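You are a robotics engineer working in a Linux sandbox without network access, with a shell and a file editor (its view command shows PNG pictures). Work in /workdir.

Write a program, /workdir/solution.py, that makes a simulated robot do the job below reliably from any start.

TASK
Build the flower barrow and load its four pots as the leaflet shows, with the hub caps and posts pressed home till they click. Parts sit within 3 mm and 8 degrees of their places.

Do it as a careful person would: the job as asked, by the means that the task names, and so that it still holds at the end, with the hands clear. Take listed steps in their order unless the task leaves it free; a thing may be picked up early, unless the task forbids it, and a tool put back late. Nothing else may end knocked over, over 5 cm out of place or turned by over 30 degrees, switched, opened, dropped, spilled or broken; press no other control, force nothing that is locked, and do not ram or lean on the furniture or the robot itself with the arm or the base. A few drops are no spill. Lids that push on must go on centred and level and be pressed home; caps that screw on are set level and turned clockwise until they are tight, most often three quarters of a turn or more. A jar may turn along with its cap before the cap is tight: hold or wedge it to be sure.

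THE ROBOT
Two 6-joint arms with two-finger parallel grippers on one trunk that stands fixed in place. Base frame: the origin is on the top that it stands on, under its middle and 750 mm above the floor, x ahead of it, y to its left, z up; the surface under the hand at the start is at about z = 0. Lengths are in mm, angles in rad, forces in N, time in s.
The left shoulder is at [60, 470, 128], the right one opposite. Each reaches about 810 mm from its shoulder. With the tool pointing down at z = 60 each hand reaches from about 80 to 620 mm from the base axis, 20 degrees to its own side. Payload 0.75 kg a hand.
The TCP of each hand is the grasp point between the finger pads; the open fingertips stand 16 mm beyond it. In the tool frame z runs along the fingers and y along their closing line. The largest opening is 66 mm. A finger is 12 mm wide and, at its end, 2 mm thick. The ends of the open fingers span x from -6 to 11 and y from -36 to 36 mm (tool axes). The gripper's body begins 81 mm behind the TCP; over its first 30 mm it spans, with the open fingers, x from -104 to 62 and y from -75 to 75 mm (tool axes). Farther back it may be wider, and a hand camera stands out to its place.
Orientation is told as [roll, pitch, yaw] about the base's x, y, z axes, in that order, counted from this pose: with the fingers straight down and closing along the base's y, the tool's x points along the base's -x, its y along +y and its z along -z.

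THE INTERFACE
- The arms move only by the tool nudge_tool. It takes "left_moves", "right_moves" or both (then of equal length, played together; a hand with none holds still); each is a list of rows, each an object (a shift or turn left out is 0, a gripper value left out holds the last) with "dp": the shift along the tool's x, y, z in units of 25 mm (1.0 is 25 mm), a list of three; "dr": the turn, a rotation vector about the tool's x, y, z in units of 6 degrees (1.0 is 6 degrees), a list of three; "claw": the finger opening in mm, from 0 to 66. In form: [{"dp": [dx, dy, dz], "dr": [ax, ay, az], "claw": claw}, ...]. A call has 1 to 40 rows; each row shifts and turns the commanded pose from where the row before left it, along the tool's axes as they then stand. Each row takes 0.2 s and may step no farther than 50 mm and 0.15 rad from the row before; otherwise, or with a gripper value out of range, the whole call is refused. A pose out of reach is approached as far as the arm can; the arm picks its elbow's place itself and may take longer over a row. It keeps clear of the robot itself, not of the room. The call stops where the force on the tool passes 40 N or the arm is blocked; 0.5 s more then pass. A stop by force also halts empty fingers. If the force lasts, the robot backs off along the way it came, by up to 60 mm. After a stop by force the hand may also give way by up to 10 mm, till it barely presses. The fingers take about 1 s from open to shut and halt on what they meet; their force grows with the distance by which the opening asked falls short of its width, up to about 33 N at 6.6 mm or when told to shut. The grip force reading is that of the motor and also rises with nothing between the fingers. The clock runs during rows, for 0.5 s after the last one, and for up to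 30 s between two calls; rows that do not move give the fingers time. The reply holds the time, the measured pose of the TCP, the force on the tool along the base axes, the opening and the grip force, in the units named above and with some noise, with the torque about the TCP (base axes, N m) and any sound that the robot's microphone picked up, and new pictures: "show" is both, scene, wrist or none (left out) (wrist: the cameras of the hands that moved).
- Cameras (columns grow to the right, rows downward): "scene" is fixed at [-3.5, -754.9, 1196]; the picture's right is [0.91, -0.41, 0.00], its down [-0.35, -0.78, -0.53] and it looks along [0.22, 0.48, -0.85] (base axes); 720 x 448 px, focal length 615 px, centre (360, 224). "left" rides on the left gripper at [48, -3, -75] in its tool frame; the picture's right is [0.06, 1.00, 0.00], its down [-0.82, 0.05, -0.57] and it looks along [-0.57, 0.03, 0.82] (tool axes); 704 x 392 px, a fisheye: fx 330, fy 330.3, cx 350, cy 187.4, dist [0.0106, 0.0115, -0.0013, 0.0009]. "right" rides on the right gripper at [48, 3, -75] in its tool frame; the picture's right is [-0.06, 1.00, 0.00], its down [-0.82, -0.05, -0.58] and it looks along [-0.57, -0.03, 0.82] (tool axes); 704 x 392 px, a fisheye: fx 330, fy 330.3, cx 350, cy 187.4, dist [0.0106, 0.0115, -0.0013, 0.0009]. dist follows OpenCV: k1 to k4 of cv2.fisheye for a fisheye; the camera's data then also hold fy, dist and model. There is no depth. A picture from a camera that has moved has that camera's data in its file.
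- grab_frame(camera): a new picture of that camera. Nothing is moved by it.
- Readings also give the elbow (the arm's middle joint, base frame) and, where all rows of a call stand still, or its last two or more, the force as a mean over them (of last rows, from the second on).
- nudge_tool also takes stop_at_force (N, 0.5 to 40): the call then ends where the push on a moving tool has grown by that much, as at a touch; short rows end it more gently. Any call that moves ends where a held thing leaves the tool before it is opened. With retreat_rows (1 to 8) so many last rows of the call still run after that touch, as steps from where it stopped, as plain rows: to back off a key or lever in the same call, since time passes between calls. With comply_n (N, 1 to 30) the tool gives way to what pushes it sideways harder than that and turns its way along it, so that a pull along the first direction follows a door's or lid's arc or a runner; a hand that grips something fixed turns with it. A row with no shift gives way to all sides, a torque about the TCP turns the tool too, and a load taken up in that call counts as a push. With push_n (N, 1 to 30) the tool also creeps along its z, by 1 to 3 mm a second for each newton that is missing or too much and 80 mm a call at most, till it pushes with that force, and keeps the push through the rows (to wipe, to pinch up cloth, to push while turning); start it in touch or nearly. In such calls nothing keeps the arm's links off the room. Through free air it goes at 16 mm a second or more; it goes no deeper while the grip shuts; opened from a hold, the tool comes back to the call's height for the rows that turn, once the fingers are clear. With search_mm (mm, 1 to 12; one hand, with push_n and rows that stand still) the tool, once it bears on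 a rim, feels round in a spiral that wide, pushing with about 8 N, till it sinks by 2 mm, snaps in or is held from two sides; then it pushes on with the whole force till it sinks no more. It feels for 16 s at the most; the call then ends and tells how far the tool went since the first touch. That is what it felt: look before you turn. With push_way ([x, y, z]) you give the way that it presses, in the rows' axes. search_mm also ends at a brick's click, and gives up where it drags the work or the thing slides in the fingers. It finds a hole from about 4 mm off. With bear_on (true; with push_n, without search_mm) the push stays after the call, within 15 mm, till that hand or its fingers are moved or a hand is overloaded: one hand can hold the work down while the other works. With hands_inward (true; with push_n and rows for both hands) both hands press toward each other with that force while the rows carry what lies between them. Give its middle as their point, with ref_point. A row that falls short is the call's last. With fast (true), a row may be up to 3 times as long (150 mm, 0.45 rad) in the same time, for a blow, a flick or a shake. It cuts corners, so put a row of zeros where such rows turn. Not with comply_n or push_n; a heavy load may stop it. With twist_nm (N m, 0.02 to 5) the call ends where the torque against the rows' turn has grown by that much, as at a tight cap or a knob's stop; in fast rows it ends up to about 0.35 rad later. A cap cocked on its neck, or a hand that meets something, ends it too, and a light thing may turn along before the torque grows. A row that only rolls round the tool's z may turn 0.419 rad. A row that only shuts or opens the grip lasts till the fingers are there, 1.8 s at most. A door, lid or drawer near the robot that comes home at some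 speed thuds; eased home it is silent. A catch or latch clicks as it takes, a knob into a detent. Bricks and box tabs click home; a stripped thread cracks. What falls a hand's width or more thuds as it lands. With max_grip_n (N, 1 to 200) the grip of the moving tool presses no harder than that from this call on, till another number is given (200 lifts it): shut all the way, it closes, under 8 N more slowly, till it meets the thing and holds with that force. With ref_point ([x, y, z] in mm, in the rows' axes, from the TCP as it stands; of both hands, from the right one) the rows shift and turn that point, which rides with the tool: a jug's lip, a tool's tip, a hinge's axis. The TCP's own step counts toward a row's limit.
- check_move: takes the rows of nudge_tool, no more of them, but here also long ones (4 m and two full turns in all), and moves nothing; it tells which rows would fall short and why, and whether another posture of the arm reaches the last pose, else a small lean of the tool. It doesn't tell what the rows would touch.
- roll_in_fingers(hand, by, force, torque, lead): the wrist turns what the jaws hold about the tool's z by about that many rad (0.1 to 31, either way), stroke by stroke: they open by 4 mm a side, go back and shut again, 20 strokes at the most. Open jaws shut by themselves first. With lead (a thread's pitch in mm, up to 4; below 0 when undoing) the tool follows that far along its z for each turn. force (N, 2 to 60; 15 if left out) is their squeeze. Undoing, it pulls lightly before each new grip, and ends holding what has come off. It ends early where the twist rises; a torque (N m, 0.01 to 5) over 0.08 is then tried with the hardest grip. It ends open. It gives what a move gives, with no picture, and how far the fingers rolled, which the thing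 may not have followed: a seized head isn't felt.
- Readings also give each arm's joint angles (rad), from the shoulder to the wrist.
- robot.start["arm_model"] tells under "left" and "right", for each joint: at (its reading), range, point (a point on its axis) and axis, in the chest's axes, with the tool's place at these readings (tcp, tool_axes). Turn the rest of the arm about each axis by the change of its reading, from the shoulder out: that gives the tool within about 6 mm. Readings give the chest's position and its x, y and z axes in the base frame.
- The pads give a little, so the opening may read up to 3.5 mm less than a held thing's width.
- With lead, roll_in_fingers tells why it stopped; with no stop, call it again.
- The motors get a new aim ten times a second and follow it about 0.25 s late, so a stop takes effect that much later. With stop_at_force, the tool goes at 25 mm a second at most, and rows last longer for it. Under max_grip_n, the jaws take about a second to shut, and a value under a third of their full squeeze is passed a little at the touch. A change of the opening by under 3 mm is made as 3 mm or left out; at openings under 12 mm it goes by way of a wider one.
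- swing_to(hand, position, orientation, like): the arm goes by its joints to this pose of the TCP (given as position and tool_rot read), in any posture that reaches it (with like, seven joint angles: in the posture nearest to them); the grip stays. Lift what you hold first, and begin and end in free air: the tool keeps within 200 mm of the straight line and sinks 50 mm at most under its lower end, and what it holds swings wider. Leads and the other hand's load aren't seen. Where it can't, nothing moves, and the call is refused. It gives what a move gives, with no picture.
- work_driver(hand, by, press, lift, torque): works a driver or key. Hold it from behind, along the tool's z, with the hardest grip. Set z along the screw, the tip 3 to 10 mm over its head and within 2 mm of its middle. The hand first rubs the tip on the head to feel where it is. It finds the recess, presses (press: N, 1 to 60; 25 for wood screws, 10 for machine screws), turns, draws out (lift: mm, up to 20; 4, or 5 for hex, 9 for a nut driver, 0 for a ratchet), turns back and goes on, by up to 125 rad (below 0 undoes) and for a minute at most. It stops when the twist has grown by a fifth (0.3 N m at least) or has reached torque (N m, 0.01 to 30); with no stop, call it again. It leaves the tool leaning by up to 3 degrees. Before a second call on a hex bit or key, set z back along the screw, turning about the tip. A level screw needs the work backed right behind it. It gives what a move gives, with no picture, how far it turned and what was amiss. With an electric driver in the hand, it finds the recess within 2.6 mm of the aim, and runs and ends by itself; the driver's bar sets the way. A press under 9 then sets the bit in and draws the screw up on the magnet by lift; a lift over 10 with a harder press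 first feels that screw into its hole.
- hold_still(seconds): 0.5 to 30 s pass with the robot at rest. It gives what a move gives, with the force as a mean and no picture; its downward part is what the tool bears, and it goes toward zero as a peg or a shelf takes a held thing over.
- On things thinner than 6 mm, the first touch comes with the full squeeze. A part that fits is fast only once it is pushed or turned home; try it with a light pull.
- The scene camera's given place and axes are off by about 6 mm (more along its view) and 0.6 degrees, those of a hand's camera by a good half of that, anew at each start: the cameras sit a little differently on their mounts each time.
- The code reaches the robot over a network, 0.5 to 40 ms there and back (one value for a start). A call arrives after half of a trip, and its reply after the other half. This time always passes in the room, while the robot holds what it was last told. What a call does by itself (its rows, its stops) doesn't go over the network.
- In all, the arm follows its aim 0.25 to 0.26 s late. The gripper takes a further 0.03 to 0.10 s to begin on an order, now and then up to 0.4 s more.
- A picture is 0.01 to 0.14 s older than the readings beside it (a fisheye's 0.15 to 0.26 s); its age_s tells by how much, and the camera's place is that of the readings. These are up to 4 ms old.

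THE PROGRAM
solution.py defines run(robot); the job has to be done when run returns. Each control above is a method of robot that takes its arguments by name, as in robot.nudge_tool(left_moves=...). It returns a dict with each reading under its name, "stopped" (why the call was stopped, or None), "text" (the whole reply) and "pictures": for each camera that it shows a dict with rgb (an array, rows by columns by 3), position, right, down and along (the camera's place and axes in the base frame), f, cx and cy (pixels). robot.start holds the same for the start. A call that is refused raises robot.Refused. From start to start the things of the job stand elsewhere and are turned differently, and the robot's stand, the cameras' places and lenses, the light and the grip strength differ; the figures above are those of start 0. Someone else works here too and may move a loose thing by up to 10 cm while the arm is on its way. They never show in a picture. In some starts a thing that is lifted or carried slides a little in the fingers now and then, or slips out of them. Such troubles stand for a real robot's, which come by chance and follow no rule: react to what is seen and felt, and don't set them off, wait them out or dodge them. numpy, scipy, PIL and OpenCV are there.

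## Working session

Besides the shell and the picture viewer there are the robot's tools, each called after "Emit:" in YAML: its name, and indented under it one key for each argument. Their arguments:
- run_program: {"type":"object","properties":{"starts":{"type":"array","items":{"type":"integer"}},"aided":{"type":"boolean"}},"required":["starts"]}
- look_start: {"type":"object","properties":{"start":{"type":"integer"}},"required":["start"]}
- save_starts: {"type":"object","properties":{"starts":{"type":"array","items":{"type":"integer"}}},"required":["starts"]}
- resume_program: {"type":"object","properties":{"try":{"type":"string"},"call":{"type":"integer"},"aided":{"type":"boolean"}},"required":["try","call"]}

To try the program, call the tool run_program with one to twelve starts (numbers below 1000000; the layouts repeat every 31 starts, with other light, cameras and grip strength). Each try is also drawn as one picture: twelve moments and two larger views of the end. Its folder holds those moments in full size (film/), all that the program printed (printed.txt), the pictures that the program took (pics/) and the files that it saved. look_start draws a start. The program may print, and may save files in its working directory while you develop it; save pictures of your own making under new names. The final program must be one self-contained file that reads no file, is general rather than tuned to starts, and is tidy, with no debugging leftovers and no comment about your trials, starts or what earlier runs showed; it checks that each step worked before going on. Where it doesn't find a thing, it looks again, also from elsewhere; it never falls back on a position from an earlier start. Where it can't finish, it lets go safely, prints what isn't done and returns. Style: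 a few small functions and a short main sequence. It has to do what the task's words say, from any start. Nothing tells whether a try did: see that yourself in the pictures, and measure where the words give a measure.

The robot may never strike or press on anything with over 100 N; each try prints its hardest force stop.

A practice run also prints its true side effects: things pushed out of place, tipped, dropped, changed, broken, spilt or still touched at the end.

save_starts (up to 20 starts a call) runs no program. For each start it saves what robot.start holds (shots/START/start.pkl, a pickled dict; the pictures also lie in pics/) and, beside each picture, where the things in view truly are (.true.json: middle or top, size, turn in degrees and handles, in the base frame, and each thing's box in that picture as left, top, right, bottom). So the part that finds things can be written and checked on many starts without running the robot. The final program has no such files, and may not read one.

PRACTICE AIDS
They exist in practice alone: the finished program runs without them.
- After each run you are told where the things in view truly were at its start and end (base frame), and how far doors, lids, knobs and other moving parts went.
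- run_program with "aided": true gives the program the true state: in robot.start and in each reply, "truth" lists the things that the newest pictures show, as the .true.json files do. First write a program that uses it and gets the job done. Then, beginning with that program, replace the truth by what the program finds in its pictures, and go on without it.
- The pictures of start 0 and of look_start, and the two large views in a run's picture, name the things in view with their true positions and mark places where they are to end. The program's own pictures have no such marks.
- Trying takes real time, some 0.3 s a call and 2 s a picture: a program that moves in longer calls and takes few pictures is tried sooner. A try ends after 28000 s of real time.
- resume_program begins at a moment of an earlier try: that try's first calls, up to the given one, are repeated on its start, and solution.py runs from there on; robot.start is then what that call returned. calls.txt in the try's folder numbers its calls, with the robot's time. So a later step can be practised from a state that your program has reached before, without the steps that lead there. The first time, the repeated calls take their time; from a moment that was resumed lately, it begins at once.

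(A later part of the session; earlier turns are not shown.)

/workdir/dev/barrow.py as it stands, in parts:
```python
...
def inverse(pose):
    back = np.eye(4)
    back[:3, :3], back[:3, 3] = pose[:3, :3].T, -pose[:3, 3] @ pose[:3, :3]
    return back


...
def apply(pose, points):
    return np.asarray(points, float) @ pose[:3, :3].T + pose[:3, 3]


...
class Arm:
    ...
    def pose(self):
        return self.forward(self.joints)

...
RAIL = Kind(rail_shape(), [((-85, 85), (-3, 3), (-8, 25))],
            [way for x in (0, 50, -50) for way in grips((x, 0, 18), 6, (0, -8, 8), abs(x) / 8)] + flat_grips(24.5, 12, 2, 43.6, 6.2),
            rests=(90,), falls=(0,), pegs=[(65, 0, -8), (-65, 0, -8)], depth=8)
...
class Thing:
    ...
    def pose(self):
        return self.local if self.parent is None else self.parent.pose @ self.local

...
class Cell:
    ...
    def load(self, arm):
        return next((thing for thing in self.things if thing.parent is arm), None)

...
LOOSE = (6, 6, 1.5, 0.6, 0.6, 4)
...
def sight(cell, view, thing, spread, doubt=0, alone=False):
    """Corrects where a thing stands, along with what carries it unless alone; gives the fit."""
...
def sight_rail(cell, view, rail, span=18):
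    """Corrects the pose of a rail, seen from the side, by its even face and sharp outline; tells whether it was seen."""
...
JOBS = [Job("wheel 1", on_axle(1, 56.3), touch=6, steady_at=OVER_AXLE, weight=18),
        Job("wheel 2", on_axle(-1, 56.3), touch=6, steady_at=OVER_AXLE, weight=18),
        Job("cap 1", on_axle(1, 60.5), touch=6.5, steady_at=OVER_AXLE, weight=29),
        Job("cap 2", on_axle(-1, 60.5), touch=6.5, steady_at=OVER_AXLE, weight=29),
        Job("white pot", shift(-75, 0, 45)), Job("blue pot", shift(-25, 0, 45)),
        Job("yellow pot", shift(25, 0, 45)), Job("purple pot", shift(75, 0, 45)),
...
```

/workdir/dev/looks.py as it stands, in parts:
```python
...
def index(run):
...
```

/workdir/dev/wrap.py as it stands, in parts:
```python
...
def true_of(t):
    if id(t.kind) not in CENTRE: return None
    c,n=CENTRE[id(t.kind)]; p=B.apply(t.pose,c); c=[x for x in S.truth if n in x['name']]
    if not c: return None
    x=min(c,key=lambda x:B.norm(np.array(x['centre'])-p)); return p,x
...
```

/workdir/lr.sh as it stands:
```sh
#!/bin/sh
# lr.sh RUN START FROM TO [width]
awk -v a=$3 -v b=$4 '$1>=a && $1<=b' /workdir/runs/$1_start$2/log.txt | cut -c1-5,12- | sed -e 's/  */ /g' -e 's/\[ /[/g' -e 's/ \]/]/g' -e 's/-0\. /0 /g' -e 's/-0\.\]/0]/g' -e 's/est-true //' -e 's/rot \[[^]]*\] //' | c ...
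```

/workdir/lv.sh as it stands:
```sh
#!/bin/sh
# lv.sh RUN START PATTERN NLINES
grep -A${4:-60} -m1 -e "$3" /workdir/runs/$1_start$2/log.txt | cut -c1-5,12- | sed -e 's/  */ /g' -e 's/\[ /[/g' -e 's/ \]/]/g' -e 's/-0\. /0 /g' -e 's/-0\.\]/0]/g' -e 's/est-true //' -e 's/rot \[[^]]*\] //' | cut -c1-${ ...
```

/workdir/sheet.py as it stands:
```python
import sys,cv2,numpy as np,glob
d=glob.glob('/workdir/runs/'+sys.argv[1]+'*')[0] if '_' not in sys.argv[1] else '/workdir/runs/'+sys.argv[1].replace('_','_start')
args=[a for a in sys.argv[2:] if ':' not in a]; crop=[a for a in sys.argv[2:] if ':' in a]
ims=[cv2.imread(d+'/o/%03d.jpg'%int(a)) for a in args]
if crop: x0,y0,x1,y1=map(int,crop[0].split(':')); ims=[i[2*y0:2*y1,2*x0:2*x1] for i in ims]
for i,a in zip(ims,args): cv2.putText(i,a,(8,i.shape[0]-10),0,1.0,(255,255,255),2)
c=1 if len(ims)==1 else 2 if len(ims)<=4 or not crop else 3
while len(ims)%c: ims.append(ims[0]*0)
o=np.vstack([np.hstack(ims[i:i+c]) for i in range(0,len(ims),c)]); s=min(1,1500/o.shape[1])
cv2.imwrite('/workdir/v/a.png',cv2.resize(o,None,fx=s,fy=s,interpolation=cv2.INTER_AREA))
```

View /workdir/v/a.png

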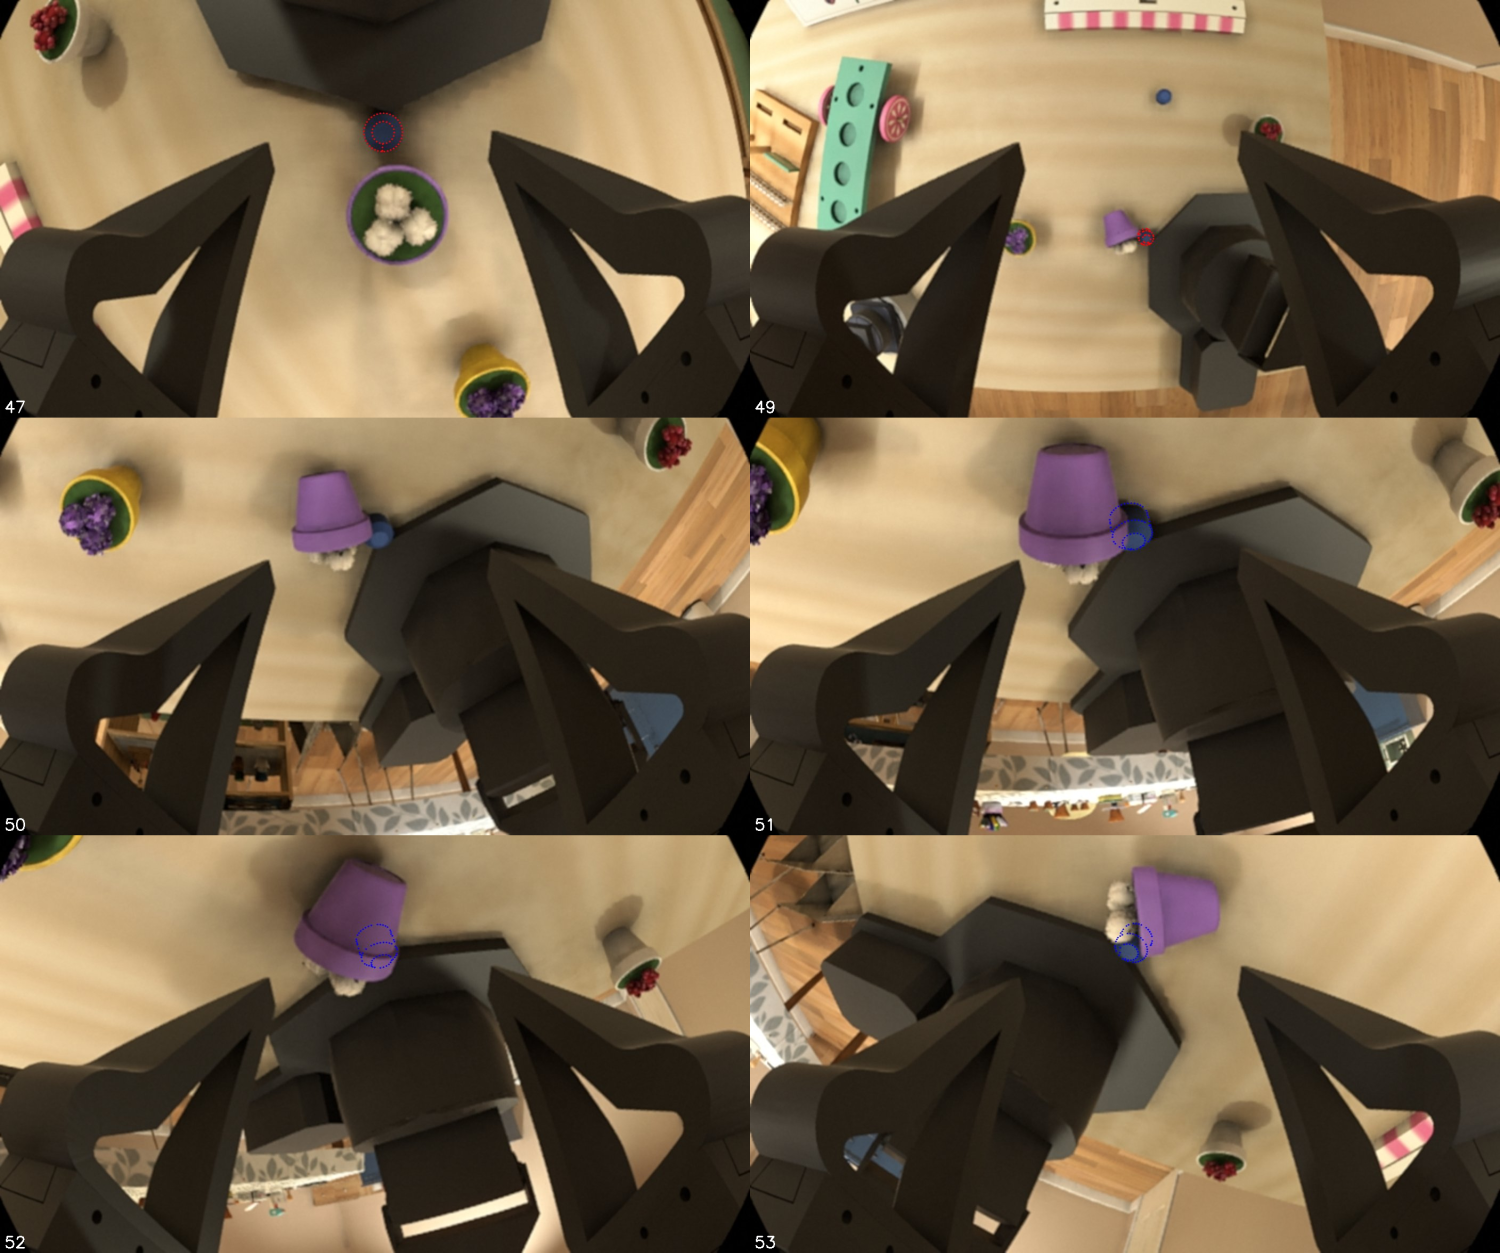

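```bash
cd /workdir; ls runs/030_start226/pics | grep png | tail -45 | tr '\n' ' '; ls runs/030_start226/o | tail -60 | tr '\n' ' '; grep -n "LOOK" runs/030_start226/log.txt | awk '$2>=443 && $2<=470' | cut -c1-120; cat dev/t47.py; cat dev/looks.py
```

```text
463_left.png 465_right.png 470_left.png 472_left.png 474_left.png 481_right.png 485_left.png 493_left.png 495_right.png 500_left.png 503_left.png 505_left.png 507_left.png 509_left.png 517_left.png 519_right.png 522_left.png 533_right.png 540_left.png 544_left.png 550_left.png 552_left.png 562_left.png 566_left.png 576_left.png 580_left.png 583_left.png 585_left.png 591_left.png 595_right.png 605_right.png 606_left.png 610_right.png 611_left.png 616_right.png 617_left.png 622_left.png 625_left.png 636_left.png 638_right.png 648_right.png 650_left.png 655_right.png 662_right.png 667_right.png 104.jpg 104.pkl 105.jpg 105.pkl 106.jpg 106.pkl 107.jpg 107.pkl 108.jpg 108.pkl 109.jpg 109.pkl 110.jpg 110.pkl 111.jpg 111.pkl 112.jpg 112.pkl 113.jpg 113.pkl 114.jpg 114.pkl 115.jpg 115.pkl 116.jpg 116.pkl 117.jpg 117.pkl 118.jpg 118.pkl 119.jpg 119.pkl 120.jpg 120.pkl 121.jpg 121.pkl 122.jpg 122.pkl 123.jpg 123.pkl 124.jpg 124.pkl 125.jpg 125.pkl 126.jpg 126.pkl 127.jpg 127.pkl 128.jpg 128.pkl 129.jpg 129.pkl 130.jpg 130.pkl 131.jpg 131.pkl 132.jpg 132.pkl 133.jpg 133.pkl 929: 444  955.8     LOOK #96 left
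935: 446  960.3       LOOK #97 right
946: 451  969.5       LOOK #98 left
955: 454  974.2       LOOK #99 left
965: 456  978.1       LOOK #100 left
973: 458  981.9       LOOK #101 left
981: 460  985.7       LOOK #102 left
995: 467  999.8     LOOK #103 left
1000: 469 1006.1     LOOK #104 right
import looks,barrow as B,barrow_029 as O,numpy as np,sys,wrap,pickle
from barrow import *
np.set_printoptions(precision=1,suppress=True,linewidth=200)
new=RAIL.shape; old=B.Shape(); old.__dict__.update(O.rail_shape().__dict__)
res={}
for run in sys.argv[1:]:
  for s,n,job,stack in looks.index(run):
    if job not in('rail 1','rail 2') or s=='216' and job=='rail 1': continue
    what='witness' if 'witness' in stack else 'home' if 'home' in stack else 'take' if 'take_hold' in stack else 'look' if 'look' in stack else 'approach' if 'approach' in stack else None
    if not what: continue
    row=[]
    for shape in old,new:
        RAIL.shape=shape
        cell,arm,view,d=looks.load(run,s,n,job); r=cell[job]; body=cell['body']; q=0
        try:
            if what=='witness':
                base=search(cell,view,body,ROUGH,10); view.pose=body.pose@inverse(base.pose)@view.pose; q=sight_rail(cell,view,r)
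            elif what=='home':
                sight(cell,view,body,LOOSE,10); q=sight_rail(cell,view,r,3)
            elif what=='take':
                sight(cell,view,r.parent,LOOSE,10); q=sight(cell,view,r,NUDGED,5,alone=True).quality
            else:
                q=sight_load(cell,view,r,END_ON,()).quality
            base=r.parent if what=='take' else body
            p,x=wrap.true_of(r); pb,xb=wrap.true_of(base)
            e=((p-x['centre'])-(pb-xb['centre']))@r.pose[:3,:3]
            row.append([float(q),*e])
        except Exception as ex: row.append([np.nan]*4)
    res.setdefault(what,[]).append(row)
for k,v in res.items():
    v=np.array(v); print(k,len(v))
    for i in 0,1: print('   ','old new'.split()[i],'q mean/min',np.nanmean(v[:,i,0]).round(2),np.nanmin(v[:,i,0]).round(2),'mean',np.nanmean(v[:,i,1:],0),'rms',np.sqrt(np.nanmean(v[:,i,1:]**2,0)),'max',np.nanmax(abs(v[:,i,1:]),0))
"""index of the saved looks of a run: (start, n, job index, context stack, arm)"""
import os; os.environ['OMP_NUM_THREADS']='1'; os.environ['OPENBLAS_NUM_THREADS']='1'
import glob,re,pk,barrow as B
def index(run):
    out=[]
    for d in sorted(glob.glob(f'/workdir/runs/{run}_start*')):
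        s=d.split('start')[-1]; job=None; stack={}
        for l in open(d+'/log.txt'):
            m=re.match(r' *\d+ +[\d.]+ ( *)(.*)',l)
            if not m: continue
            depth,txt=len(m[1])//2,m[2]
            if txt.startswith('=== JOB'): job=txt[8:].split(' real')[0]
            elif txt.startswith('LOOK'): out.append((s,int(txt.split()[1][1:]),job,[stack.get(k,'') for k in range(depth)]))
            elif txt: stack[depth]=txt.split()[0]
    return out
def load(run,s,n,job):
    cell,arm,view,d=pk.load(pk.path(run,s,n)); names=[j.name for j in B.JOBS]
    cell.done=B.JOBS[:names.index(job)] if job else []
    return cell,arm,view,d
```

```bash
cd /workdir; python sheet.py 030_226 98 102 103 104
```

```text
(no output)
```

View /workdir/v/a.png

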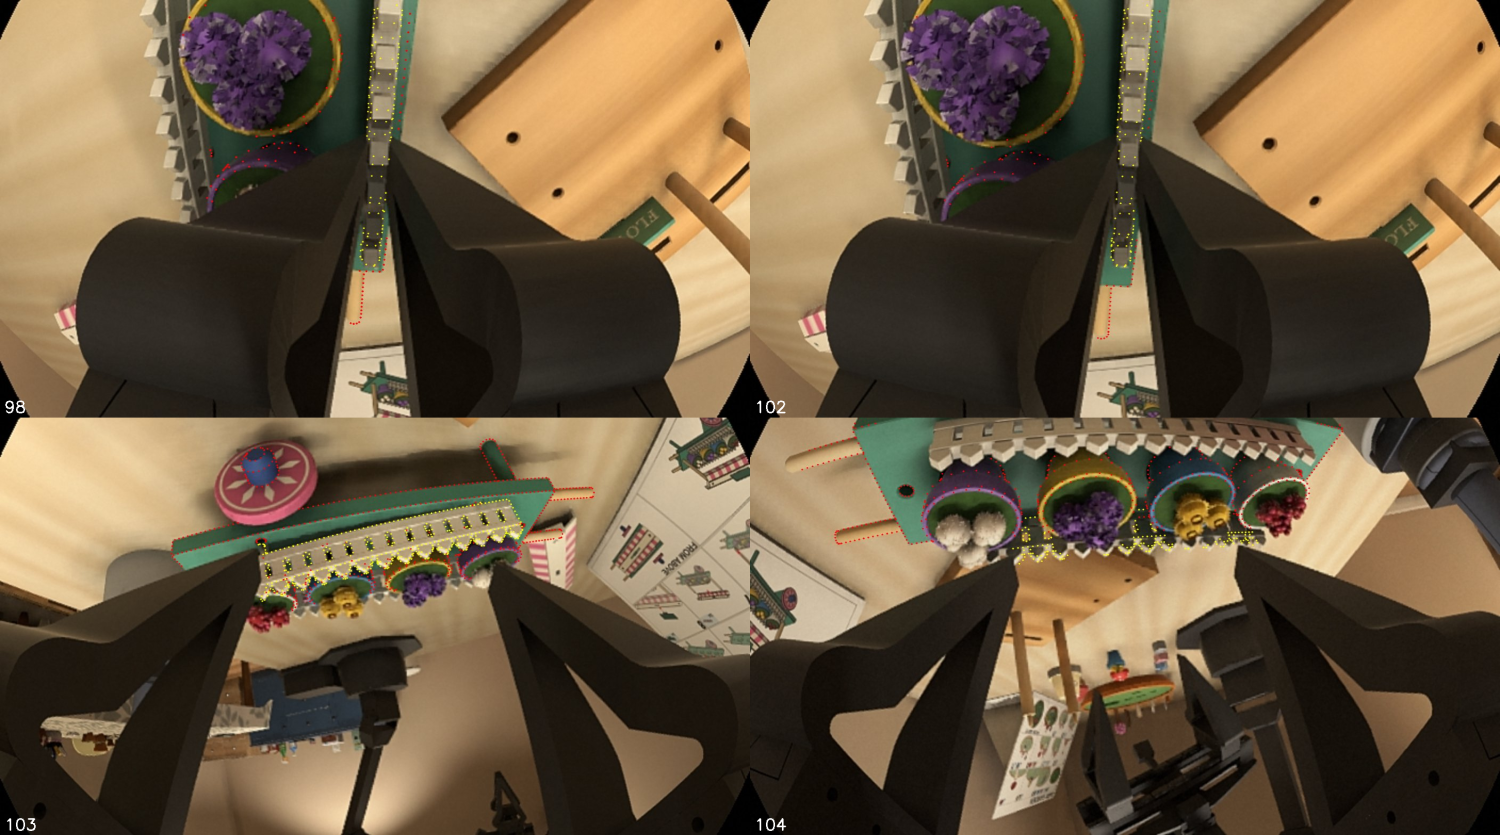

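```bash
cd /workdir; grep -n -A42 "^def look_at" src/*.py | cut -d- -f3- | cut -c1-170; grep -n "sight_rail" src/*.py | cut -c1-170; ./lv.sh 030 223 "JOB wheel 2" 130 170 | grep -v -E "move |relax|claw|look_at|LOOK|note_moves" | head -75
```

```text
src/fa_seeing.py:47:def look_at(cell, things, arms, distances=(150, 280), across=None, clearance=25):
    """Goes to where one of these hands sees the most of all these things, best along the way across; gives that hand."""
    middle, ways = np.mean([apply(t.pose, t.kind.balls[:, :3].mean(0)) for t in things if t.kind is not BODY or len(things) == 1], 0), []
    for arm in arms:
        sceneries = [cell.scenery([thing]).include(arm.mate.hand_shape(arm.mate.joints)) for thing in things]
        for tool in islice(viewpoints(cell, arm, [middle] * 600, distances, (-55, 35), clearance), 25):
            merit = 1 if across is None else (across @ unit((tool @ arm.mount)[:3, 3] - middle)) ** 2
            for thing, scenery in zip(things, sceneries):
                lens, cover = imagined(arm, tool, scenery)
                merit *= len(Edges(lens, thing.kind.shape, thing.pose, cover).points) ** (1 if thing is things[0] else 0.5)
            ways.append((merit / (1 + norm(arm.backward(tool) - arm.joints) / 10), arm, tool))
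    if not ways:
        raise NoWay(f"no hand can get a look at the {things[0].name}")
    _, arm, tool = max(ways, key=first)
    cell.travel(arm, tool)
    return arm


def best_fit(view, shape, guess, spread, cover, starts, axes):
    """Fits a shape near the guess and, while that isn't clearly right, from these ever wider groups of starts."""
    def fit(start, reaches):
        return Fit(view, shape, start, spread, cover, reaches, axes)

    merit = attrgetter("merit")
    best = max(fit(guess, (3, 2)), fit(guess, (8, 5, 3, 2)), key=merit)
    for enough, group in zip((0.7, 0.55), starts):
        if best.quality < enough and not best.hidden:
            wide = fit(max((fit(guess @ axes @ start @ inverse(axes), (12, 8, 5, 3)) for start in group), key=merit).pose, (3, 2))
            best = wide if wide.merit > 1.3 * best.merit else best
    return best


def search(cell, view, thing, spread, doubt=0):
    """The best fit of a thing that may be this far from where it is expected; the spread is in level axes."""
    pace = 0.05 * apart(view.pose, thing.pose)
    steps = np.arange(-(doubt // pace), doubt // pace + 1) * pace
    starts = [[shift(x, y) @ spin("z", a) for x, y, a in product(steps, steps, turns)] for turns in ((0,), (-6, 6)) if doubt]
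    axes = inverse(thing.pose) @ shift(*thing.pose[:3, 3])
    shape, cover = cell.figure(thing), cell.cover(view, cell.riders(thing))
    best = best_fit(view, shape, thing.pose, spread, cover, starts, axes)
    for side in SIDES * (shape.period > 0 and thing.parent is None):
        while (beside := Fit(view, shape, best.pose @ shift(side * shape.period), spread, cover, (3, 2), axes)).merit > 1.05 * best.merit:
            best = beside
src/fa_seeing.py:117:def sight_rail(cell, view, rail, span=18):
src/g_skills.py:206:        return base.good and (sight_rail(cell, view, part) if self.kind is RAIL else sight_load(cell, view, part, SIDE_ON).good)
src/g_skills.py:343:                sight_rail(cell, view, part, 3) if rail else sight(cell, view, part, SEATED, 6, alone=True).good)
 137 === JOB wheel 2 real 513s cpu 29s
 137 do_job wheel 2
 137 take_hold left wheel 2 [-3.5 31. 0.] 8
 139 search block q 0.88 n 85 moved [0.7 -2.2 0.8 -0.1 0.3 -0.2] [[-5.9 2.6 0.8] yaw -0.0 tilt 0.3/0]
 139 search wheel 2 q 0.86 n 83 moved [-0.7 -0.3 -0.7 -0.2 -0.1 0.] [[-5.2 3.5 0.3] yaw -0.1 tilt 89.8/90]
 145 touch right [9.5 0. 66.9]
 148 search body q 0.82 n 344 moved [-0.3 -1.4 0.5 0.2 0.2 0] [[-3.8 1.4 0.8] yaw 0.9 tilt 0.3/0]
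 152 PUSH r 18 moved [0.2 2.3 -0.1] F [2.4 -5. 18.6]
 152 approach
 156 sight_load wheel 2 q 0.88 n 80 moved [0. -0.8 -0.2 0.7 -0.1 -0.1] [[-3.9 2.1 0] yaw -0.1 tilt 91.1/91]
 156 search body q 0.73 n 161 moved [-1.8 2.6 -0.9 -0.3 0.1 -0.4] [[-4.1 3.3 -0.9] yaw 0.5 tilt 0.3/0]
 156 -> approach None offsets [1.7 31.3 28.4]
 156 peck
 159 look
 160 sight_load wheel 2 q 0.85 n 73 moved [0.1 0.1 0 0. -0.1 0.1] [[-3.3 2.5 0.7] yaw 1.3 tilt 89.8/89]
 160 search body q 0.62 n 105 moved [-0.1 0.1 0.3 0. 0. 0] [[-4.2 3.5 -0.6] yaw 0.5 tilt 0.3/0]
 160 search body q 0.63 n 104 moved [0.2 -0.1 0.2 0 0. -0.1] [[-4.1 3.2 -0.4] yaw 0.4 tilt 0.3/0]
 160 -> look None offsets [-0.2 -0.5 19.7]
 161 offsets [-1.1 -1. 14.5] mateF [1.5 -1.7 16.9]
 162 offsets [-0.1 -0.5 11.3] mateF [0.4 -4.1 19.4]
 162 look
 163 sight_load wheel 2 q 0.78 n 71 moved [0.1 0.2 -0.1 0.2 0.1 0.1] [[-3.8 2.7 0.9] yaw 1.0 tilt 90.4/89]
 163 search body q 0.55 n 75 moved [0.2 0.1 0.3 0. 0.1 -0.3] [[-3.9 3.1 -0.1] yaw 0.1 tilt 0.3/0]
 163 search body q 0.58 n 78 moved [0.1 -0.1 0.1 0. 0. 0] [[-3.9 2.9 0.] yaw 0.1 tilt 0.3/0]
 163 -> look None offsets [0.2 -0.7 11.5]
 163 -> peck True offsets [0.2 -0.7 11.5]
 163 push_home False
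 164 PUSH l 4 moved [5. 8.4 0.2] F [-0.2 -8.3 5.3]
 164 offsets [-0.1 -0.5 1.6] mateF [1.1 -3.3 19.1]
 164 look
 165 sight_load wheel 2 q 0.73 n 66 moved [0. 0. -0.1 0.2 0. 0.1] [[-3.6 2. 1.1] yaw 0.7 tilt 90.9/90]
 165 search body q 0.43 n 53 moved [-0.4 0.4 -0.2 0. 0. 0.2] [[-4. 3.5 -0.2] yaw 0.2 tilt 0.3/0]
 165 search body q 0.47 n 58 moved [-1.6 4.5 -1.9 0. 0 1.1] [[-2.9 7.9 -1.9] yaw 1.2 tilt 0.3/0]
 165 TROUBLE the body isn't where it was
 165 back_out
 167 -> back_out None offsets [0.1 -0.3 21.8]
 167 recover
 177 sight_load wheel 2 q 0.88 n 82 moved [-0.2 -0.3 0.1 -0.4 0.1 -0.1] [[-5.4 3. -0.2] yaw 1.4 tilt 90.3/90]
 177 survey body
 179 find body
 179 search body q 0.83 n 452 moved [0.9 -0.6 0. 0 0 0.3] [[-3.4 1. 0.] yaw 0.4 tilt 0.3/0]
 179 -> found [230.4 -6.4 0.1] [[-3.4 1. 0.] yaw 0.4 tilt 0.3/0]
 179 === JOB wheel 2 real 723s cpu 32s
 179 do_job wheel 2
 180 touch right [9.5 0. 66.9]
 182 search body q 0.86 n 363 moved [-0.4 -0.2 0.8 0.1 -0.2 0.1] [[-3.9 1.1 0.9] yaw 0.5 tilt 0.2/0]
 187 PUSH r 18 moved [0. 1.6 -0.1] F [0.6 -3.9 20.1]
 187 approach
 190 sight_load wheel 2 q 0.86 n 78 moved [-0.1 0. 0. 0 0 -0.1] [[-3.2 2.7 0.1] yaw 0.6 tilt 90.2/90]
 190 search body q 0.74 n 166 moved [-1.1 2.7 -0.7 -0.2 0.1 -0.4] [[-4.5 3.8 -0.7] yaw 0.1 tilt 0.2/0]
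 190 -> approach None offsets [1.8 31.4 31.5]
 190 peck
 193 look
 194 sight_load wheel 2 q 0.84 n 75 moved [0 0.2 0. 0.1 0. -0.1] [[-3.5 2.3 0.7] yaw 0.1 tilt 90.2/90]
 194 search body q 0.66 n 108 moved [-0.2 -0.1 0.1 0 0. -0.1] [[-4.7 3.8 -0.6] yaw 0.0 tilt 0.3/0]
 194 -> look None offsets [-0.4 -0.2 18.1]
 195 offsets [-0.1 -0.6 15.1] mateF [-0.6 -3.7 18.4]
 196 offsets [0.4 -0.2 11.1] mateF [0.2 -5.5 18.7]
 196 look
 197 sight_load wheel 2 q 0.80 n 70 moved [0. 0.2 -0.1 0.2 0 0.1] [[-4.1 2.9 0.8] yaw 1.1 tilt 90.5/90]
 197 search body q 0.49 n 65 moved [0.1 0.2 0. 0 0. 0.] [[-4.5 3. -0.6] yaw 0.0 tilt 0.3/0]
 197 search body q 0.49 n 65 moved [0.1 0.2 0. 0 0. 0] [[-4.5 3. -0.6] yaw 0.0 tilt 0.3/0]
 197 TROUBLE the body isn't where it was
 197 back_out
 199 -> back_out None offsets [0.6 0.8 23.6]
 199 recover
```

```bash
cd /workdir; cat > dev/t50.py <<'E'
import looks,barrow as B,numpy as np,sys,wrap
from barrow import *
np.set_printoptions(precision=1,suppress=True,linewidth=200)
for run in sys.argv[1:]:
  for s,n,job,stack in looks.index(run):
    if job not in('rail 1','rail 2') or 'home' not in stack: continue
    cell,arm,view,d=looks.load(run,s,n,job); r=cell[job]; body=cell['body']
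    try:
        sight(cell,view,body,LOOSE,10)
        eye=apply(inverse(body.pose),view.pose[:3,3]); seat=[j for j in JOBS if j.name==job][0].seat
        q=sight_rail(cell,view,r,3)
        off=apply(inverse(body.pose@seat)@r.pose,RAIL.pegs)-RAIL.pegs
        p,x=wrap.true_of(r); pb,xb=wrap.true_of(body)
        e=((p-x['centre'])-(pb-xb['centre']))@r.pose[:3,:3]
        print(run,s,n,job,'outer' if eye[1]*seat[1,3]>0 else 'FAR  ',eye.round(),q,'off z',off[:,2],'err',e)
    except Exception as ex: print(run,s,n,job,'ex',ex)
E
cd dev; timeout 200 python t50.py 029 030 2>&1 | cut -c1-150 | head -70
```

```text
029 203 92 rail 1 outer [  31. -245.  217.] True off z [ 1.4 -0.1] err [-0.3 -0.7  0.5]
029 203 99 rail 2 outer [ -9. 188. 183.] True off z [2.4 0.7] err [0.1 0.2 2. ]
029 205 119 rail 1 outer [  -0. -184.  239.] True off z [1.5 0. ] err [ 0.1 -0.1  1.5]
029 205 126 rail 2 outer [ -3. 238. 246.] True off z [1.8 1.9] err [-0.1  0.4  1.9]
029 212 111 rail 1 FAR   [ -8.  91. 205.] True off z [-2.7 -2.2] err [-0.7 -0.  -2.9]
029 212 112 rail 1 outer [  -8. -214.  191.] True off z [0.1 0.5] err [-1.2  0.5  0.1]
029 212 119 rail 2 outer [103. 199. 219.] True off z [1.2 2.3] err [-0.2  1.   2.1]
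029 213 93 rail 1 outer [   2. -248.  223.] True off z [0.8 0.1] err [ 0.2 -0.6  0.4]
029 213 102 rail 2 outer [ 44. 147. 197.] True off z [0.8 2.1] err [-0.2  1.   1.6]
029 214 95 rail 1 outer [ -29. -139.  165.] True off z [1.6 1.2] err [-0.5 -1.8  1.8]
029 214 96 rail 1 outer [  78. -152.  220.] True off z [0.8 1.6] err [ 0.1 -1.2  2. ]
029 214 103 rail 2 outer [-110.  209.  219.] True off z [ 1.2 -0.1] err [-0.7  0.6  0.9]
029 215 97 rail 1 outer [  58. -225.  232.] True off z [2.4 1.3] err [-0.6 -0.3  2.2]
029 215 104 rail 2 outer [102. 208. 219.] True off z [-1.1  0.2] err [-0.4 -0.7  0.2]
029 216 206 rail 2 outer [  3. 196. 217.] True off z [1.3 2.1] err [-0.3  0.4  2. ]
029 216 207 rail 2 outer [-88. 151. 212.] True off z [1.8 2.6] err [-0.3  0.5  2.4]
029 217 91 rail 1 outer [  65. -237.  229.] True off z [1.3 1.2] err [ 0.1 -1.5  1.2]
029 217 98 rail 2 outer [ 28. 186. 251.] True off z [0.7 1.4] err [ 0.4 -0.7  1.6]
029 218 91 rail 1 outer [ 110. -222.  222.] True off z [0.9 0. ] err [-0.4 -0.   0.5]
029 218 98 rail 2 outer [-75. 209. 196.] True off z [2.4 0.7] err [0.2 1.4 2. ]
029 220 111 rail 1 outer [  42. -238.  207.] True off z [0.6 0.4] err [-0.2  0.8  0.8]
029 220 118 rail 2 outer [ 15. 196. 203.] True off z [2.5 1. ] err [-1.1  1.1  2. ]
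029 220 119 rail 2 outer [-72. 238. 208.] True off z [2.5 1. ] err [-1.   1.3  1.9]
029 221 91 rail 1 outer [ -37. -225.  210.] True off z [1.4 0.9] err [ 0.4 -0.6  1.7]
029 221 98 rail 2 outer [-104.  171.  178.] True off z [0.7 0.2] err [-0.1  0.6  0.8]
030 212 111 rail 1 outer [ -18. -168.  198.] True off z [1.  0.5] err [-0.1  0.3  1.4]
030 212 118 rail 2 outer [ 11. 214. 194.] True off z [-0.5 -0.3] err [ 0.1 -1.7 -0.3]
030 216 92 rail 1 outer [  54. -218.  215.] True off z [0.9 1.6] err [ 0.6 -0.3  1.4]
030 216 99 rail 2 outer [-45. 239. 246.] True off z [0.9 0.2] err [0.7 0.4 0.9]
030 219 93 rail 1 outer [  52. -214.  240.] True off z [1.5 1.5] err [ 0.8 -0.   2.1]
030 219 100 rail 2 outer [-133.  162.  212.] True off z [1.6 0.7] err [-0.4  1.1  1.5]
030 222 120 rail 1 outer [  68. -171.  183.] True off z [0.7 0.5] err [ 1.5 -1.7  0.4]
030 222 127 rail 2 outer [-43. 216. 230.] True off z [2.5 0.3] err [-1.7 -0.5  1.9]
030 223 159 rail 1 outer [  23. -248.  230.] True off z [1.1 0.1] err [ 0.6 -0.4  0.5]
030 223 168 rail 2 outer [-92. 199. 207.] True off z [2.2 3.8] err [-0.8  2.   3.1]
030 224 100 rail 1 outer [  -2. -214.  196.] True off z [0.3 0.2] err [0.7 0.8 0.5]
030 224 107 rail 2 outer [-120.  140.  212.] True off z [-0.1 -0.2] err [1.  0.  0.3]
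030 225 98 rail 1 outer [  13. -191.  274.] True off z [1.7 2.2] err [-0.3  0.5  2.5]
030 225 105 rail 2 outer [ 72. 240. 221.] True off z [1.  0.2] err [ 1.2 -0.   1.3]
030 226 94 rail 1 outer [  44. -255.  217.] True off z [0.4 0.2] err [0.5 0.  0.4]
030 226 103 rail 2 outer [-21. 197. 173.] True off z [ 2.6 11.7] err [-0.2  1.9  1.9]
030 226 104 rail 2 FAR   [  52. -115.  180.] True off z [1.5 3.7] err [ 0.1  2.1 -2.7]
030 227 99 rail 1 outer [ -17. -251.  226.] True off z [1.7 0.6] err [ 0.5 -0.1  1.4]
030 227 106 rail 2 outer [-58. 171. 253.] True off z [0.7 4.1] err [0.4 1.1 2.9]
030 228 90 rail 1 outer [-102. -154.  216.] True off z [1.1 1.8] err [ 0.3 -0.5  1.4]
030 228 97 rail 2 outer [-61. 224. 242.] True off z [ 1.3 -0.1] err [-0.4 -0.6  0.8]
030 229 110 rail 1 outer [  92. -231.  225.] True off z [1.6 1.9] err [-0.1 -0.6  2. ]
030 229 117 rail 2 outer [  7. 170. 186.] True off z [1.3 2. ] err [0.5 2.3 1.8]
030 230 90 rail 1 outer [ -35. -242.  207.] True off z [0.7 0.4] err [ 0.3 -0.4  1. ]
030 230 97 rail 2 outer [  5. 189. 237.] True off z [0.9 0. ] err [ 0.4 -0.4  0.5]
```

```bash
cd /workdir; grep -h -B3 "TROUBLE the .* isn't where it was" runs/02[4-9]_start*/log.txt runs/030_start*/log.txt 2>/dev/null | grep -E "search (body|awning)|TROUBLE the (body|awning)" | sed -e 's/  */ /g' | cut -c1-150 | head -60; grep -n -A14 "^def sight(" src/fa_seeing.py; grep -n -B1 -A12 "def good" src/c_vision.py; grep -n "TROUBLE" runs/030_start223/log.txt | cut -c1-110 | head -20
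```

```text
 181 460.1 search body q 0.48 n 74 moved [-0.3 0.2 -0. -0. 0.1 0.1] [est-true [0.7 0.9 0.1] yaw 0.5 tilt 0.4/0]
 181 460.1 search body q 0.48 n 73 moved [-0.3 0.2 -0. -0. 0. 0.1] [est-true [0.7 0.9 0.1] yaw 0.5 tilt 0.4/0]
 181 460.1 TROUBLE the body isn't where it was
 215 537.9 search body q 0.49 n 71 moved [-0.1 0. 0.1 0. 0.1 -0. ] [est-true [ 0. 1.2 -0.2] yaw 0.0 tilt 0.6/0]
 215 537.9 search body q 0.48 n 69 moved [-0.1 0. 0.1 0. 0. 0. ] [est-true [-0. 1.2 -0.2] yaw 0.1 tilt 0.6/0]
 215 537.9 TROUBLE the body isn't where it was
 520 1151.3 search awning q 0.36 n 187 moved [-16.5 -13. 0.5 -0.5 -0.5 -0.2] [est-true [36.2 40. 0.4] yaw -0.0 tilt 0.3/0]
 520 1151.3 TROUBLE the awning isn't where it was
1163 2773.4 search body q 0.10 n 49 moved [-1.5 -1.5 0.1 -0.7 -0.6 4.3] [est-true [ 0.5 -24.2 0.3] yaw -0.3 tilt 0.9/0]
1163 2773.4 TROUBLE the body isn't where it was
1294 3147.5 search body q 0.32 n 187 moved [ 0.8 3.9 -0.2 0.4 0.1 -0.1] [est-true [ 2.6 -3.9 -0.3] yaw -1.3 tilt 0.4/0]
1294 3147.5 TROUBLE the body isn't where it was
1356 3320.7 search body q 0.34 n 173 moved [ 3.4 -0.1 0.2 -0.2 -0.3 -0.2] [est-true [ 5.4 -0.4 0.4] yaw 0.6 tilt 0.3/0]
1356 3320.7 TROUBLE the body isn't where it was
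1415 3492.2 search body q 0.38 n 220 moved [-0.6 0.4 0.6 -0.3 -0.2 -0.4] [est-true [ 5.2 -0.5 0.6] yaw 0.5 tilt 0.3/0]
1415 3492.2 TROUBLE the body isn't where it was
 947 2215.8 search awning q 0.34 n 60 moved [-1.8 0.8 -1.1 -0.1 -0.3 0.4] [est-true [ 375.3 -225.9 -84.8] yaw -62.1 tilt 179.8/7]
 947 2215.8 TROUBLE the awning isn't where it was
 990 2339.0 search awning q 0.27 n 61 moved [ 0.6 3.4 -0.7 -0.1 -0.4 -4. ] [est-true [ 322.7 -103.2 -86.8] yaw -80.0 tilt 176.4/7]
 990 2339.0 TROUBLE the awning isn't where it was
1039 2486.3 search awning q 0.34 n 48 moved [ 4.9 -2.9 -0.6 -0.1 -0. 0.2] [est-true [-147.1 274.1 -85.2] yaw -29.4 tilt 179.1/7]
1039 2486.3 TROUBLE the awning isn't where it was
 769 2021.2 search body q 0.07 n 36 moved [ 1.3 0.5 0.6 0.7 0.2 -0.5] [est-true [19.5 13.3 0.5] yaw -9.5 tilt 0.7/0]
 769 2021.2 TROUBLE the body isn't where it was
 814 2131.0 search body q 0.10 n 49 moved [-9.5 5.7 -1.3 0.4 0. 4.6] [est-true [20.4 34.4 -1.3] yaw 1.5 tilt 0.4/0]
 814 2131.0 TROUBLE the body isn't where it was
 553 1436.1 search body q 0.64 n 264 moved [-1.4 2. -0.2 -0.3 0.2 -0.2] [est-true [-5.4 1.5 -0.2] yaw -0.1 tilt 0.3/0]
 543 1288.6 search body q 0.17 n 32 moved [-1.3 -1.7 0.3 -0. -0. 0.9] [est-true [-6.2 0.1 -8.5] yaw 0.8 tilt 0.9/7]
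 543 1288.6 search body q 0.45 n 102 moved [-12.7 -7.5 0.1 -0. -0. 3.8] [est-true [-18.6 -1.3 -8.5] yaw 3.7 tilt 1.0/7]
 543 1288.6 TROUBLE the body isn't where it was
 356 778.8 search body q 0.00 n 0 moved [ 0. 0. 0. 0. 0. -0.] [est-true [7.1 1. 0. ] yaw 0.2 tilt 0.0/0]
 356 778.8 TROUBLE the body isn't where it was
 240 559.7 search body q 0.46 n 72 moved [ 2.9 10.5 1.2 -0.7 -0.6 10.3] [est-true [ 5.5 -21. -17.6] yaw 10.4 tilt 0.9/14]
 240 559.7 TROUBLE the body isn't where it was
 681 1484.0 search body q 0.23 n 110 moved [ 0.6 -1.3 0.7 -0.4 1. 4.7] [est-true [ 4.2 11.1 0.3] yaw 4.9 tilt 1.0/0]
 681 1484.0 TROUBLE the body isn't where it was
 477 985.9 search body q 0.50 n 72 moved [-0. 1. 0.5 -0. 0. 0.4] [est-true [-3.8 1.4 1.8] yaw -0.5 tilt 0.3/0]
 477 985.9 search body q 0.49 n 68 moved [-0.1 0. 0.1 -0. -0. -0. ] [est-true [-3.8 1.4 1.9] yaw -0.5 tilt 0.3/0]
 477 985.9 TROUBLE the body isn't where it was
 566 1224.9 search awning q 0.16 n 84 moved [ 0.4 -10.9 0.5 -0. 0. -0.6] [est-true [-57.8 -0.7 0.7] yaw -0.7 tilt 0.2/0]
 566 1224.9 TROUBLE the awning isn't where it was
 96 268.1 search body q 0.22 n 112 moved [-0.8 3.2 -0.2 -0.8 0.1 1. ] [est-true [ 1.2 10.3 -0.2] yaw 1.3 tilt 0.8/0]
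 96 268.1 TROUBLE the body isn't where it was
 165 418.6 search body q 0.43 n 53 moved [-0.4 0.4 -0.2 0. 0. 0.2] [est-true [-4. 3.5 -0.2] yaw 0.2 tilt 0.3/0]
 165 418.6 search body q 0.47 n 58 moved [-1.6 4.5 -1.9 0. -0. 1.1] [est-true [-2.9 7.9 -1.9] yaw 1.2 tilt 0.3/0]
 165 418.6 TROUBLE the body isn't where it was
 197 494.8 search body q 0.49 n 65 moved [ 0.1 0.2 0. -0. 0. 0. ] [est-true [-4.5 3. -0.6] yaw 0.0 tilt 0.3/0]
 197 494.8 search body q 0.49 n 65 moved [ 0.1 0.2 0. -0. 0. -0. ] [est-true [-4.5 3. -0.6] yaw 0.0 tilt 0.3/0]
 197 494.8 TROUBLE the body isn't where it was
 233 578.9 search body q 0.48 n 56 moved [-0.3 1.5 -0.1 0.1 0. -0.6] [est-true [-3.5 2.9 -0.1] yaw -0.1 tilt 0.4/0]
 233 578.9 search body q 0.47 n 55 moved [-0.3 1.4 -0.1 0. 0. -0.6] [est-true [-3.5 2.9 -0.1] yaw -0.1 tilt 0.4/0]
 233 578.9 TROUBLE the body isn't where it was
 267 655.4 search body q 0.42 n 52 moved [-0. 0.2 -0.1 -0. 0. 0.1] [est-true [-4.5 2.7 -0.3] yaw 0.4 tilt 0.3/0]
 267 655.4 search body q 0.42 n 52 moved [-0. 0.2 -0.1 -0. 0. 0.1] [est-true [-4.5 2.7 -0.3] yaw 0.4 tilt 0.3/0]
 267 655.4 TROUBLE the body isn't where it was
 349 864.8 search body q 0.51 n 68 moved [-0.2 0.3 0.5 0.1 0.1 -0.2] [est-true [-4. 3.4 -0.2] yaw 0.8 tilt 0.4/0]
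 349 864.8 search body q 0.48 n 63 moved [ 0. -0. 0.1 0. 0. 0. ] [est-true [-3.9 3.4 -0. ] yaw 0.8 tilt 0.4/0]
 349 864.8 TROUBLE the body isn't where it was
 388 959.4 search body q 0.39 n 44 moved [-1. 2. -0.5 0. -0. -0.3] [est-true [-3.8 3.6 -0.5] yaw 0.8 tilt 0.3/0]
 388 959.4 search body q 0.40 n 46 moved [-1. 2.1 -0.6 0. 0. -0.3] [est-true [-3.8 3.6 -0.5] yaw 0.9 tilt 0.3/0]
93:def sight(cell, view, thing, spread, doubt=0, alone=False):
94-    """Corrects where a thing stands, along with what carries it unless alone; gives the fit."""
95-    fit = search(cell, view, thing, spread, doubt)
96-    if fit.good:
97-        moved = thing if alone else thing.root
98-        moved.put(fit.pose @ inverse(thing.pose) @ moved.pose, moved.parent)
99-    return fit
100-
101-
102-def sight_load(cell, view, part, spread=HELD, slides=(4, 9)):
103-    """Corrects how a part lies in the fingers, where it may have slid and turned; gives the fit."""
104-    starts = [[shift(x, 0, z) @ spin("y", a) for x, z, a in product((-far, 0, far), (-far, 0, far), np.arange(-1, 1.1, 4 / far) * far * 3)]
105-              for far in slides]
106-    fit = best_fit(view, part.kind.shape, part.pose, spread, cell.cover(view, [part]), starts, inverse(part.local) @ shift(*PINCH))
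107-    if fit.good:
346: 165  418.6       TROUBLE the body isn't where it was
405: 197  494.8       TROUBLE the body isn't where it was
483: 233  578.9       TROUBLE the body isn't where it was
553: 267  655.4       TROUBLE the body isn't where it was
588: 288  707.1     TROUBLE the left arm finds no clear way
619: 304  749.7     TROUBLE the left arm finds no clear way
651: 321  793.2     TROUBLE the left arm finds no clear way
708: 349  864.8       TROUBLE the body isn't where it was
788: 388  959.4       TROUBLE the body isn't where it was
861: 425 1049.4       TROUBLE the body isn't where it was
1068: 541 1305.1     TROUBLE the right arm was stopped in row 6 (right hand): the force on the tool passed its
1109: 563 1353.3   TROUBLE there is no way to fit the cap 2
```

```bash
cd /workdir; cp -r src src_030; ./lr.sh 030 223 266 325 150 | grep -v -E "relax|claw|LOOK|note_moves|search|sight_load" | head -70; grep -n -B22 -A6 "finds no clear way" src/*.py | cut -d- -f3- | cut -c1-160 | head -70
```

```text
 266 PUSH l 4 moved [2.9 4.3 0.1] F [-0.9 -6.4 4.5]
 266 offsets [0.3 -0.3 7.] mateF [0.6 -1.4 19.2]
 266 look
 267 TROUBLE the body isn't where it was
 267 back_out
 269 move l 4 to [143.8 -35.1 48.9] err [0.4 -1.2 1.4] F [-0.4 4.5 0.5] w 7.0 
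 269 -> back_out None offsets [1.5 1.1 22.4]
 269 recover
 273 move l 2 to [144.2 -36.4 101.2] err [-0.1 -1. 2.9] F [-0.2 0.3 -2.4] w 7.0 
 274 move r 2 to [245.8 -8.3 106.6] err [-0.6 -1.3 -1.9] F [0. -0.2 -1.4] w 0.0 
 276 move r 14 to [246.5 -420. 279.] err [-2.1 -1.4 0.8] F [1.7 -0.2 2.2] w 66.0 
 278 move l 21 to [246.5 420. 279.] err [-0.2 0.1 0.7] F [2.3 -0.9 2.3] w 7.0 
 279 survey body
 280 move r 13 to [230.5 -31.7 300.3] err [0.2 -0.4 -0.8] F [-3.2 -4. -2.4] w 66.0 
 281 find body
 281 -> found [231. -0.7 -0.1] [[-5.2 1.1 -0.1] yaw 0.6 tilt 0.2/0]
 281 === JOB wheel 2 real 1008s cpu 42s
 281 do_job wheel 2
 282 move r 13 to [246.5 -420. 279.] err [-2.2 -1.3 -0.6] F [0.6 0.8 2.8] w 66.0 
 282 touch right [4. 0 71.2]
 283 move r 17 to [253.2 -14.4 126.3] err [-1.6 -0.9 -2.4] F [-2.4 -3.6 -1.3] w 66.0 
 286 move r 6 to [232.3 -0.4 68.8] err [-0.1 0.6 -1.1] F [0.2 1.7 1.] w 0.0 
 287 move r 3 to [232.3 -0.4 60.8] err [-2.8 1.7 2.] F [0.2 0.1 4.6] w 0.0 
 288 PUSH r 18 moved [-0.1 2.8 -0.2] F [1.2 -4.2 18.9]
 288 approach
 288 TROUBLE the left arm finds no clear way
 288 back_out
 288 -> back_out None offsets [-161.4 230.3 -418.6]
 288 recover
 292 move r 2 to [243.6 -5.3 106.6] err [-3.7 1.4 -4.] F [-0.9 -1.4 -2.2] w 0.0 
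 294 move r 17 to [246.5 -420. 279.] err [2.2 1.7 -0.6] F [2.1 0.7 1.8] w 65.5 
 295 survey body
 296 move r 10 to [214.6 -134. 282.6] err [2. -1.1 1.1] F [-0.3 -4.7 -2.6] w 65.5 
 297 find body
 297 -> found [232.6 -0.4 0.] [[-3.7 1.3 0.] yaw 0.3 tilt 0.0/0]
 297 === JOB wheel 2 real 1055s cpu 43s
 297 do_job wheel 2
 298 move r 10 to [246.5 -420. 279.] err [-1.2 1.6 0.1] F [1.3 0.3 2.] w 65.5 
 298 touch right [4. 0 71.2]
 299 move r 17 to [254.4 -14.4 126.5] err [-1.3 -1.6 0.5] F [-2.7 -4.1 -1.3] w 65.5 
 302 move r 6 to [232.5 0 69.] err [-0.4 -0.4 -1.9] F [0. 0.4 0.7] w 0.0 
 303 move r 3 to [232.5 0 61.] err [-0.3 0.6 2.] F [0.6 0.5 4.4] w 0.0 
 304 PUSH r 18 moved [-0.5 3.6 -0.4] F [1.5 -4.3 19.3]
 304 approach
 304 TROUBLE the left arm finds no clear way
 304 back_out
 304 -> back_out None offsets [-162.7 231.9 -416.9]
 304 recover
 308 move r 2 to [246.6 -5.7 106.5] err [-0.2 1.3 -3.5] F [-0.8 -0.1 -1.7] w 0.0 
 310 move r 17 to [246.5 -420. 279.] err [2.2 -1.6 -0.3] F [2. 0.7 2.2] w 66.0 
 311 survey body
 312 move r 9 to [192.5 -182.6 298.8] err [-0.6 -0.5 4.4] F [-0.1 -2.1 -1.4] w 66.0 
 313 find body
 313 -> found [233.2 0.4 0.] [[-3.2 2. 0.] yaw 0.2 tilt 0.0/0]
 313 === JOB wheel 2 real 1100s cpu 45s
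 313 do_job wheel 2
 314 move r 9 to [246.5 -420. 279.] err [-2. 2.5 -1.] F [1.2 0.8 0.3] w 66.0 
 314 touch right [4. 0 71.2]
 315 move r 17 to [254.9 -13.7 126.5] err [1.7 2.9 -0.8] F [-3.1 -3.2 0.] w 66.0 
 318 move r 6 to [232.4 0.4 69.1] err [1.8 1. 4.2] F [0.6 0.4 1.2] w 0.0 
 319 move r 1 to [232.4 0.4 69.1] err [1.2 0.7 0.] F [-0.2 -0.4 1.] w 0.0 
 320 move r 3 to [232.4 0.4 61.1] err [0. 0.2 1.8] F [3.3 0.8 7.2] w 0.0 
 321 PUSH r 18 moved [0.3 2.8 0.] F [0.6 -4.4 19.1]
 321 approach
 321 TROUBLE the left arm finds no clear way
 321 back_out
 321 -> back_out None offsets [-162.3 233.4 -416.1]
 321 recover
 325 move r 2 to [247.5 -6.8 106.6] err [-3.3 -4.6 -7.2] F [-0.2 0.6 -2.] w 0.0 
        def clear(joints, ends=(gap_at(start), gap_at(goal))):
            pose, gap = gap_at(joints)
            return gap > min(14, *(its_gap - 1.5 + 0.15 * apart(pose, end) for end, its_gap in ends))

        def passable(a, b):
            return all(map(clear, self.dice.permutation(between(arm, [a, b]))))

        if passable(start, goal):
            return between(arm, [start, goal])
        trees = [[start]], [[goal]]
        for attempt in range(600):
            mine, theirs = trees[attempt % 2], trees[1 - attempt % 2]
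            if attempt < 10:
                way, corner = mine[0], raised(arm, mine[0][0], 110 + 50 * (attempt // 2))
            else:
                way = mine[self.dice.integers(len(mine))]
                corner = withdrawn(arm, way[-1], self.dice)
            if corner is not None and passable(way[-1], corner):
                mine.append(way + [corner])
                for other in sorted(theirs, key=lambda other: len(other) + norm(other[-1] - corner))[:5]:
                    if passable(corner, other[-1]):
                        return between(arm, (mine[-1] + other[::-1])[::1 - 2 * (attempt % 2)])
src/e_things.py:262:        raise NoWay(f"the {arm.name} arm finds no clear way")

    def travel(self, arm, goal):
        joints = arm.backward(goal)
        if comfort(joints) < -0.05:
            raise Trouble(f"the {arm.name} arm can't reach its goal")
        arm.follow(self.route(arm, joints))
```

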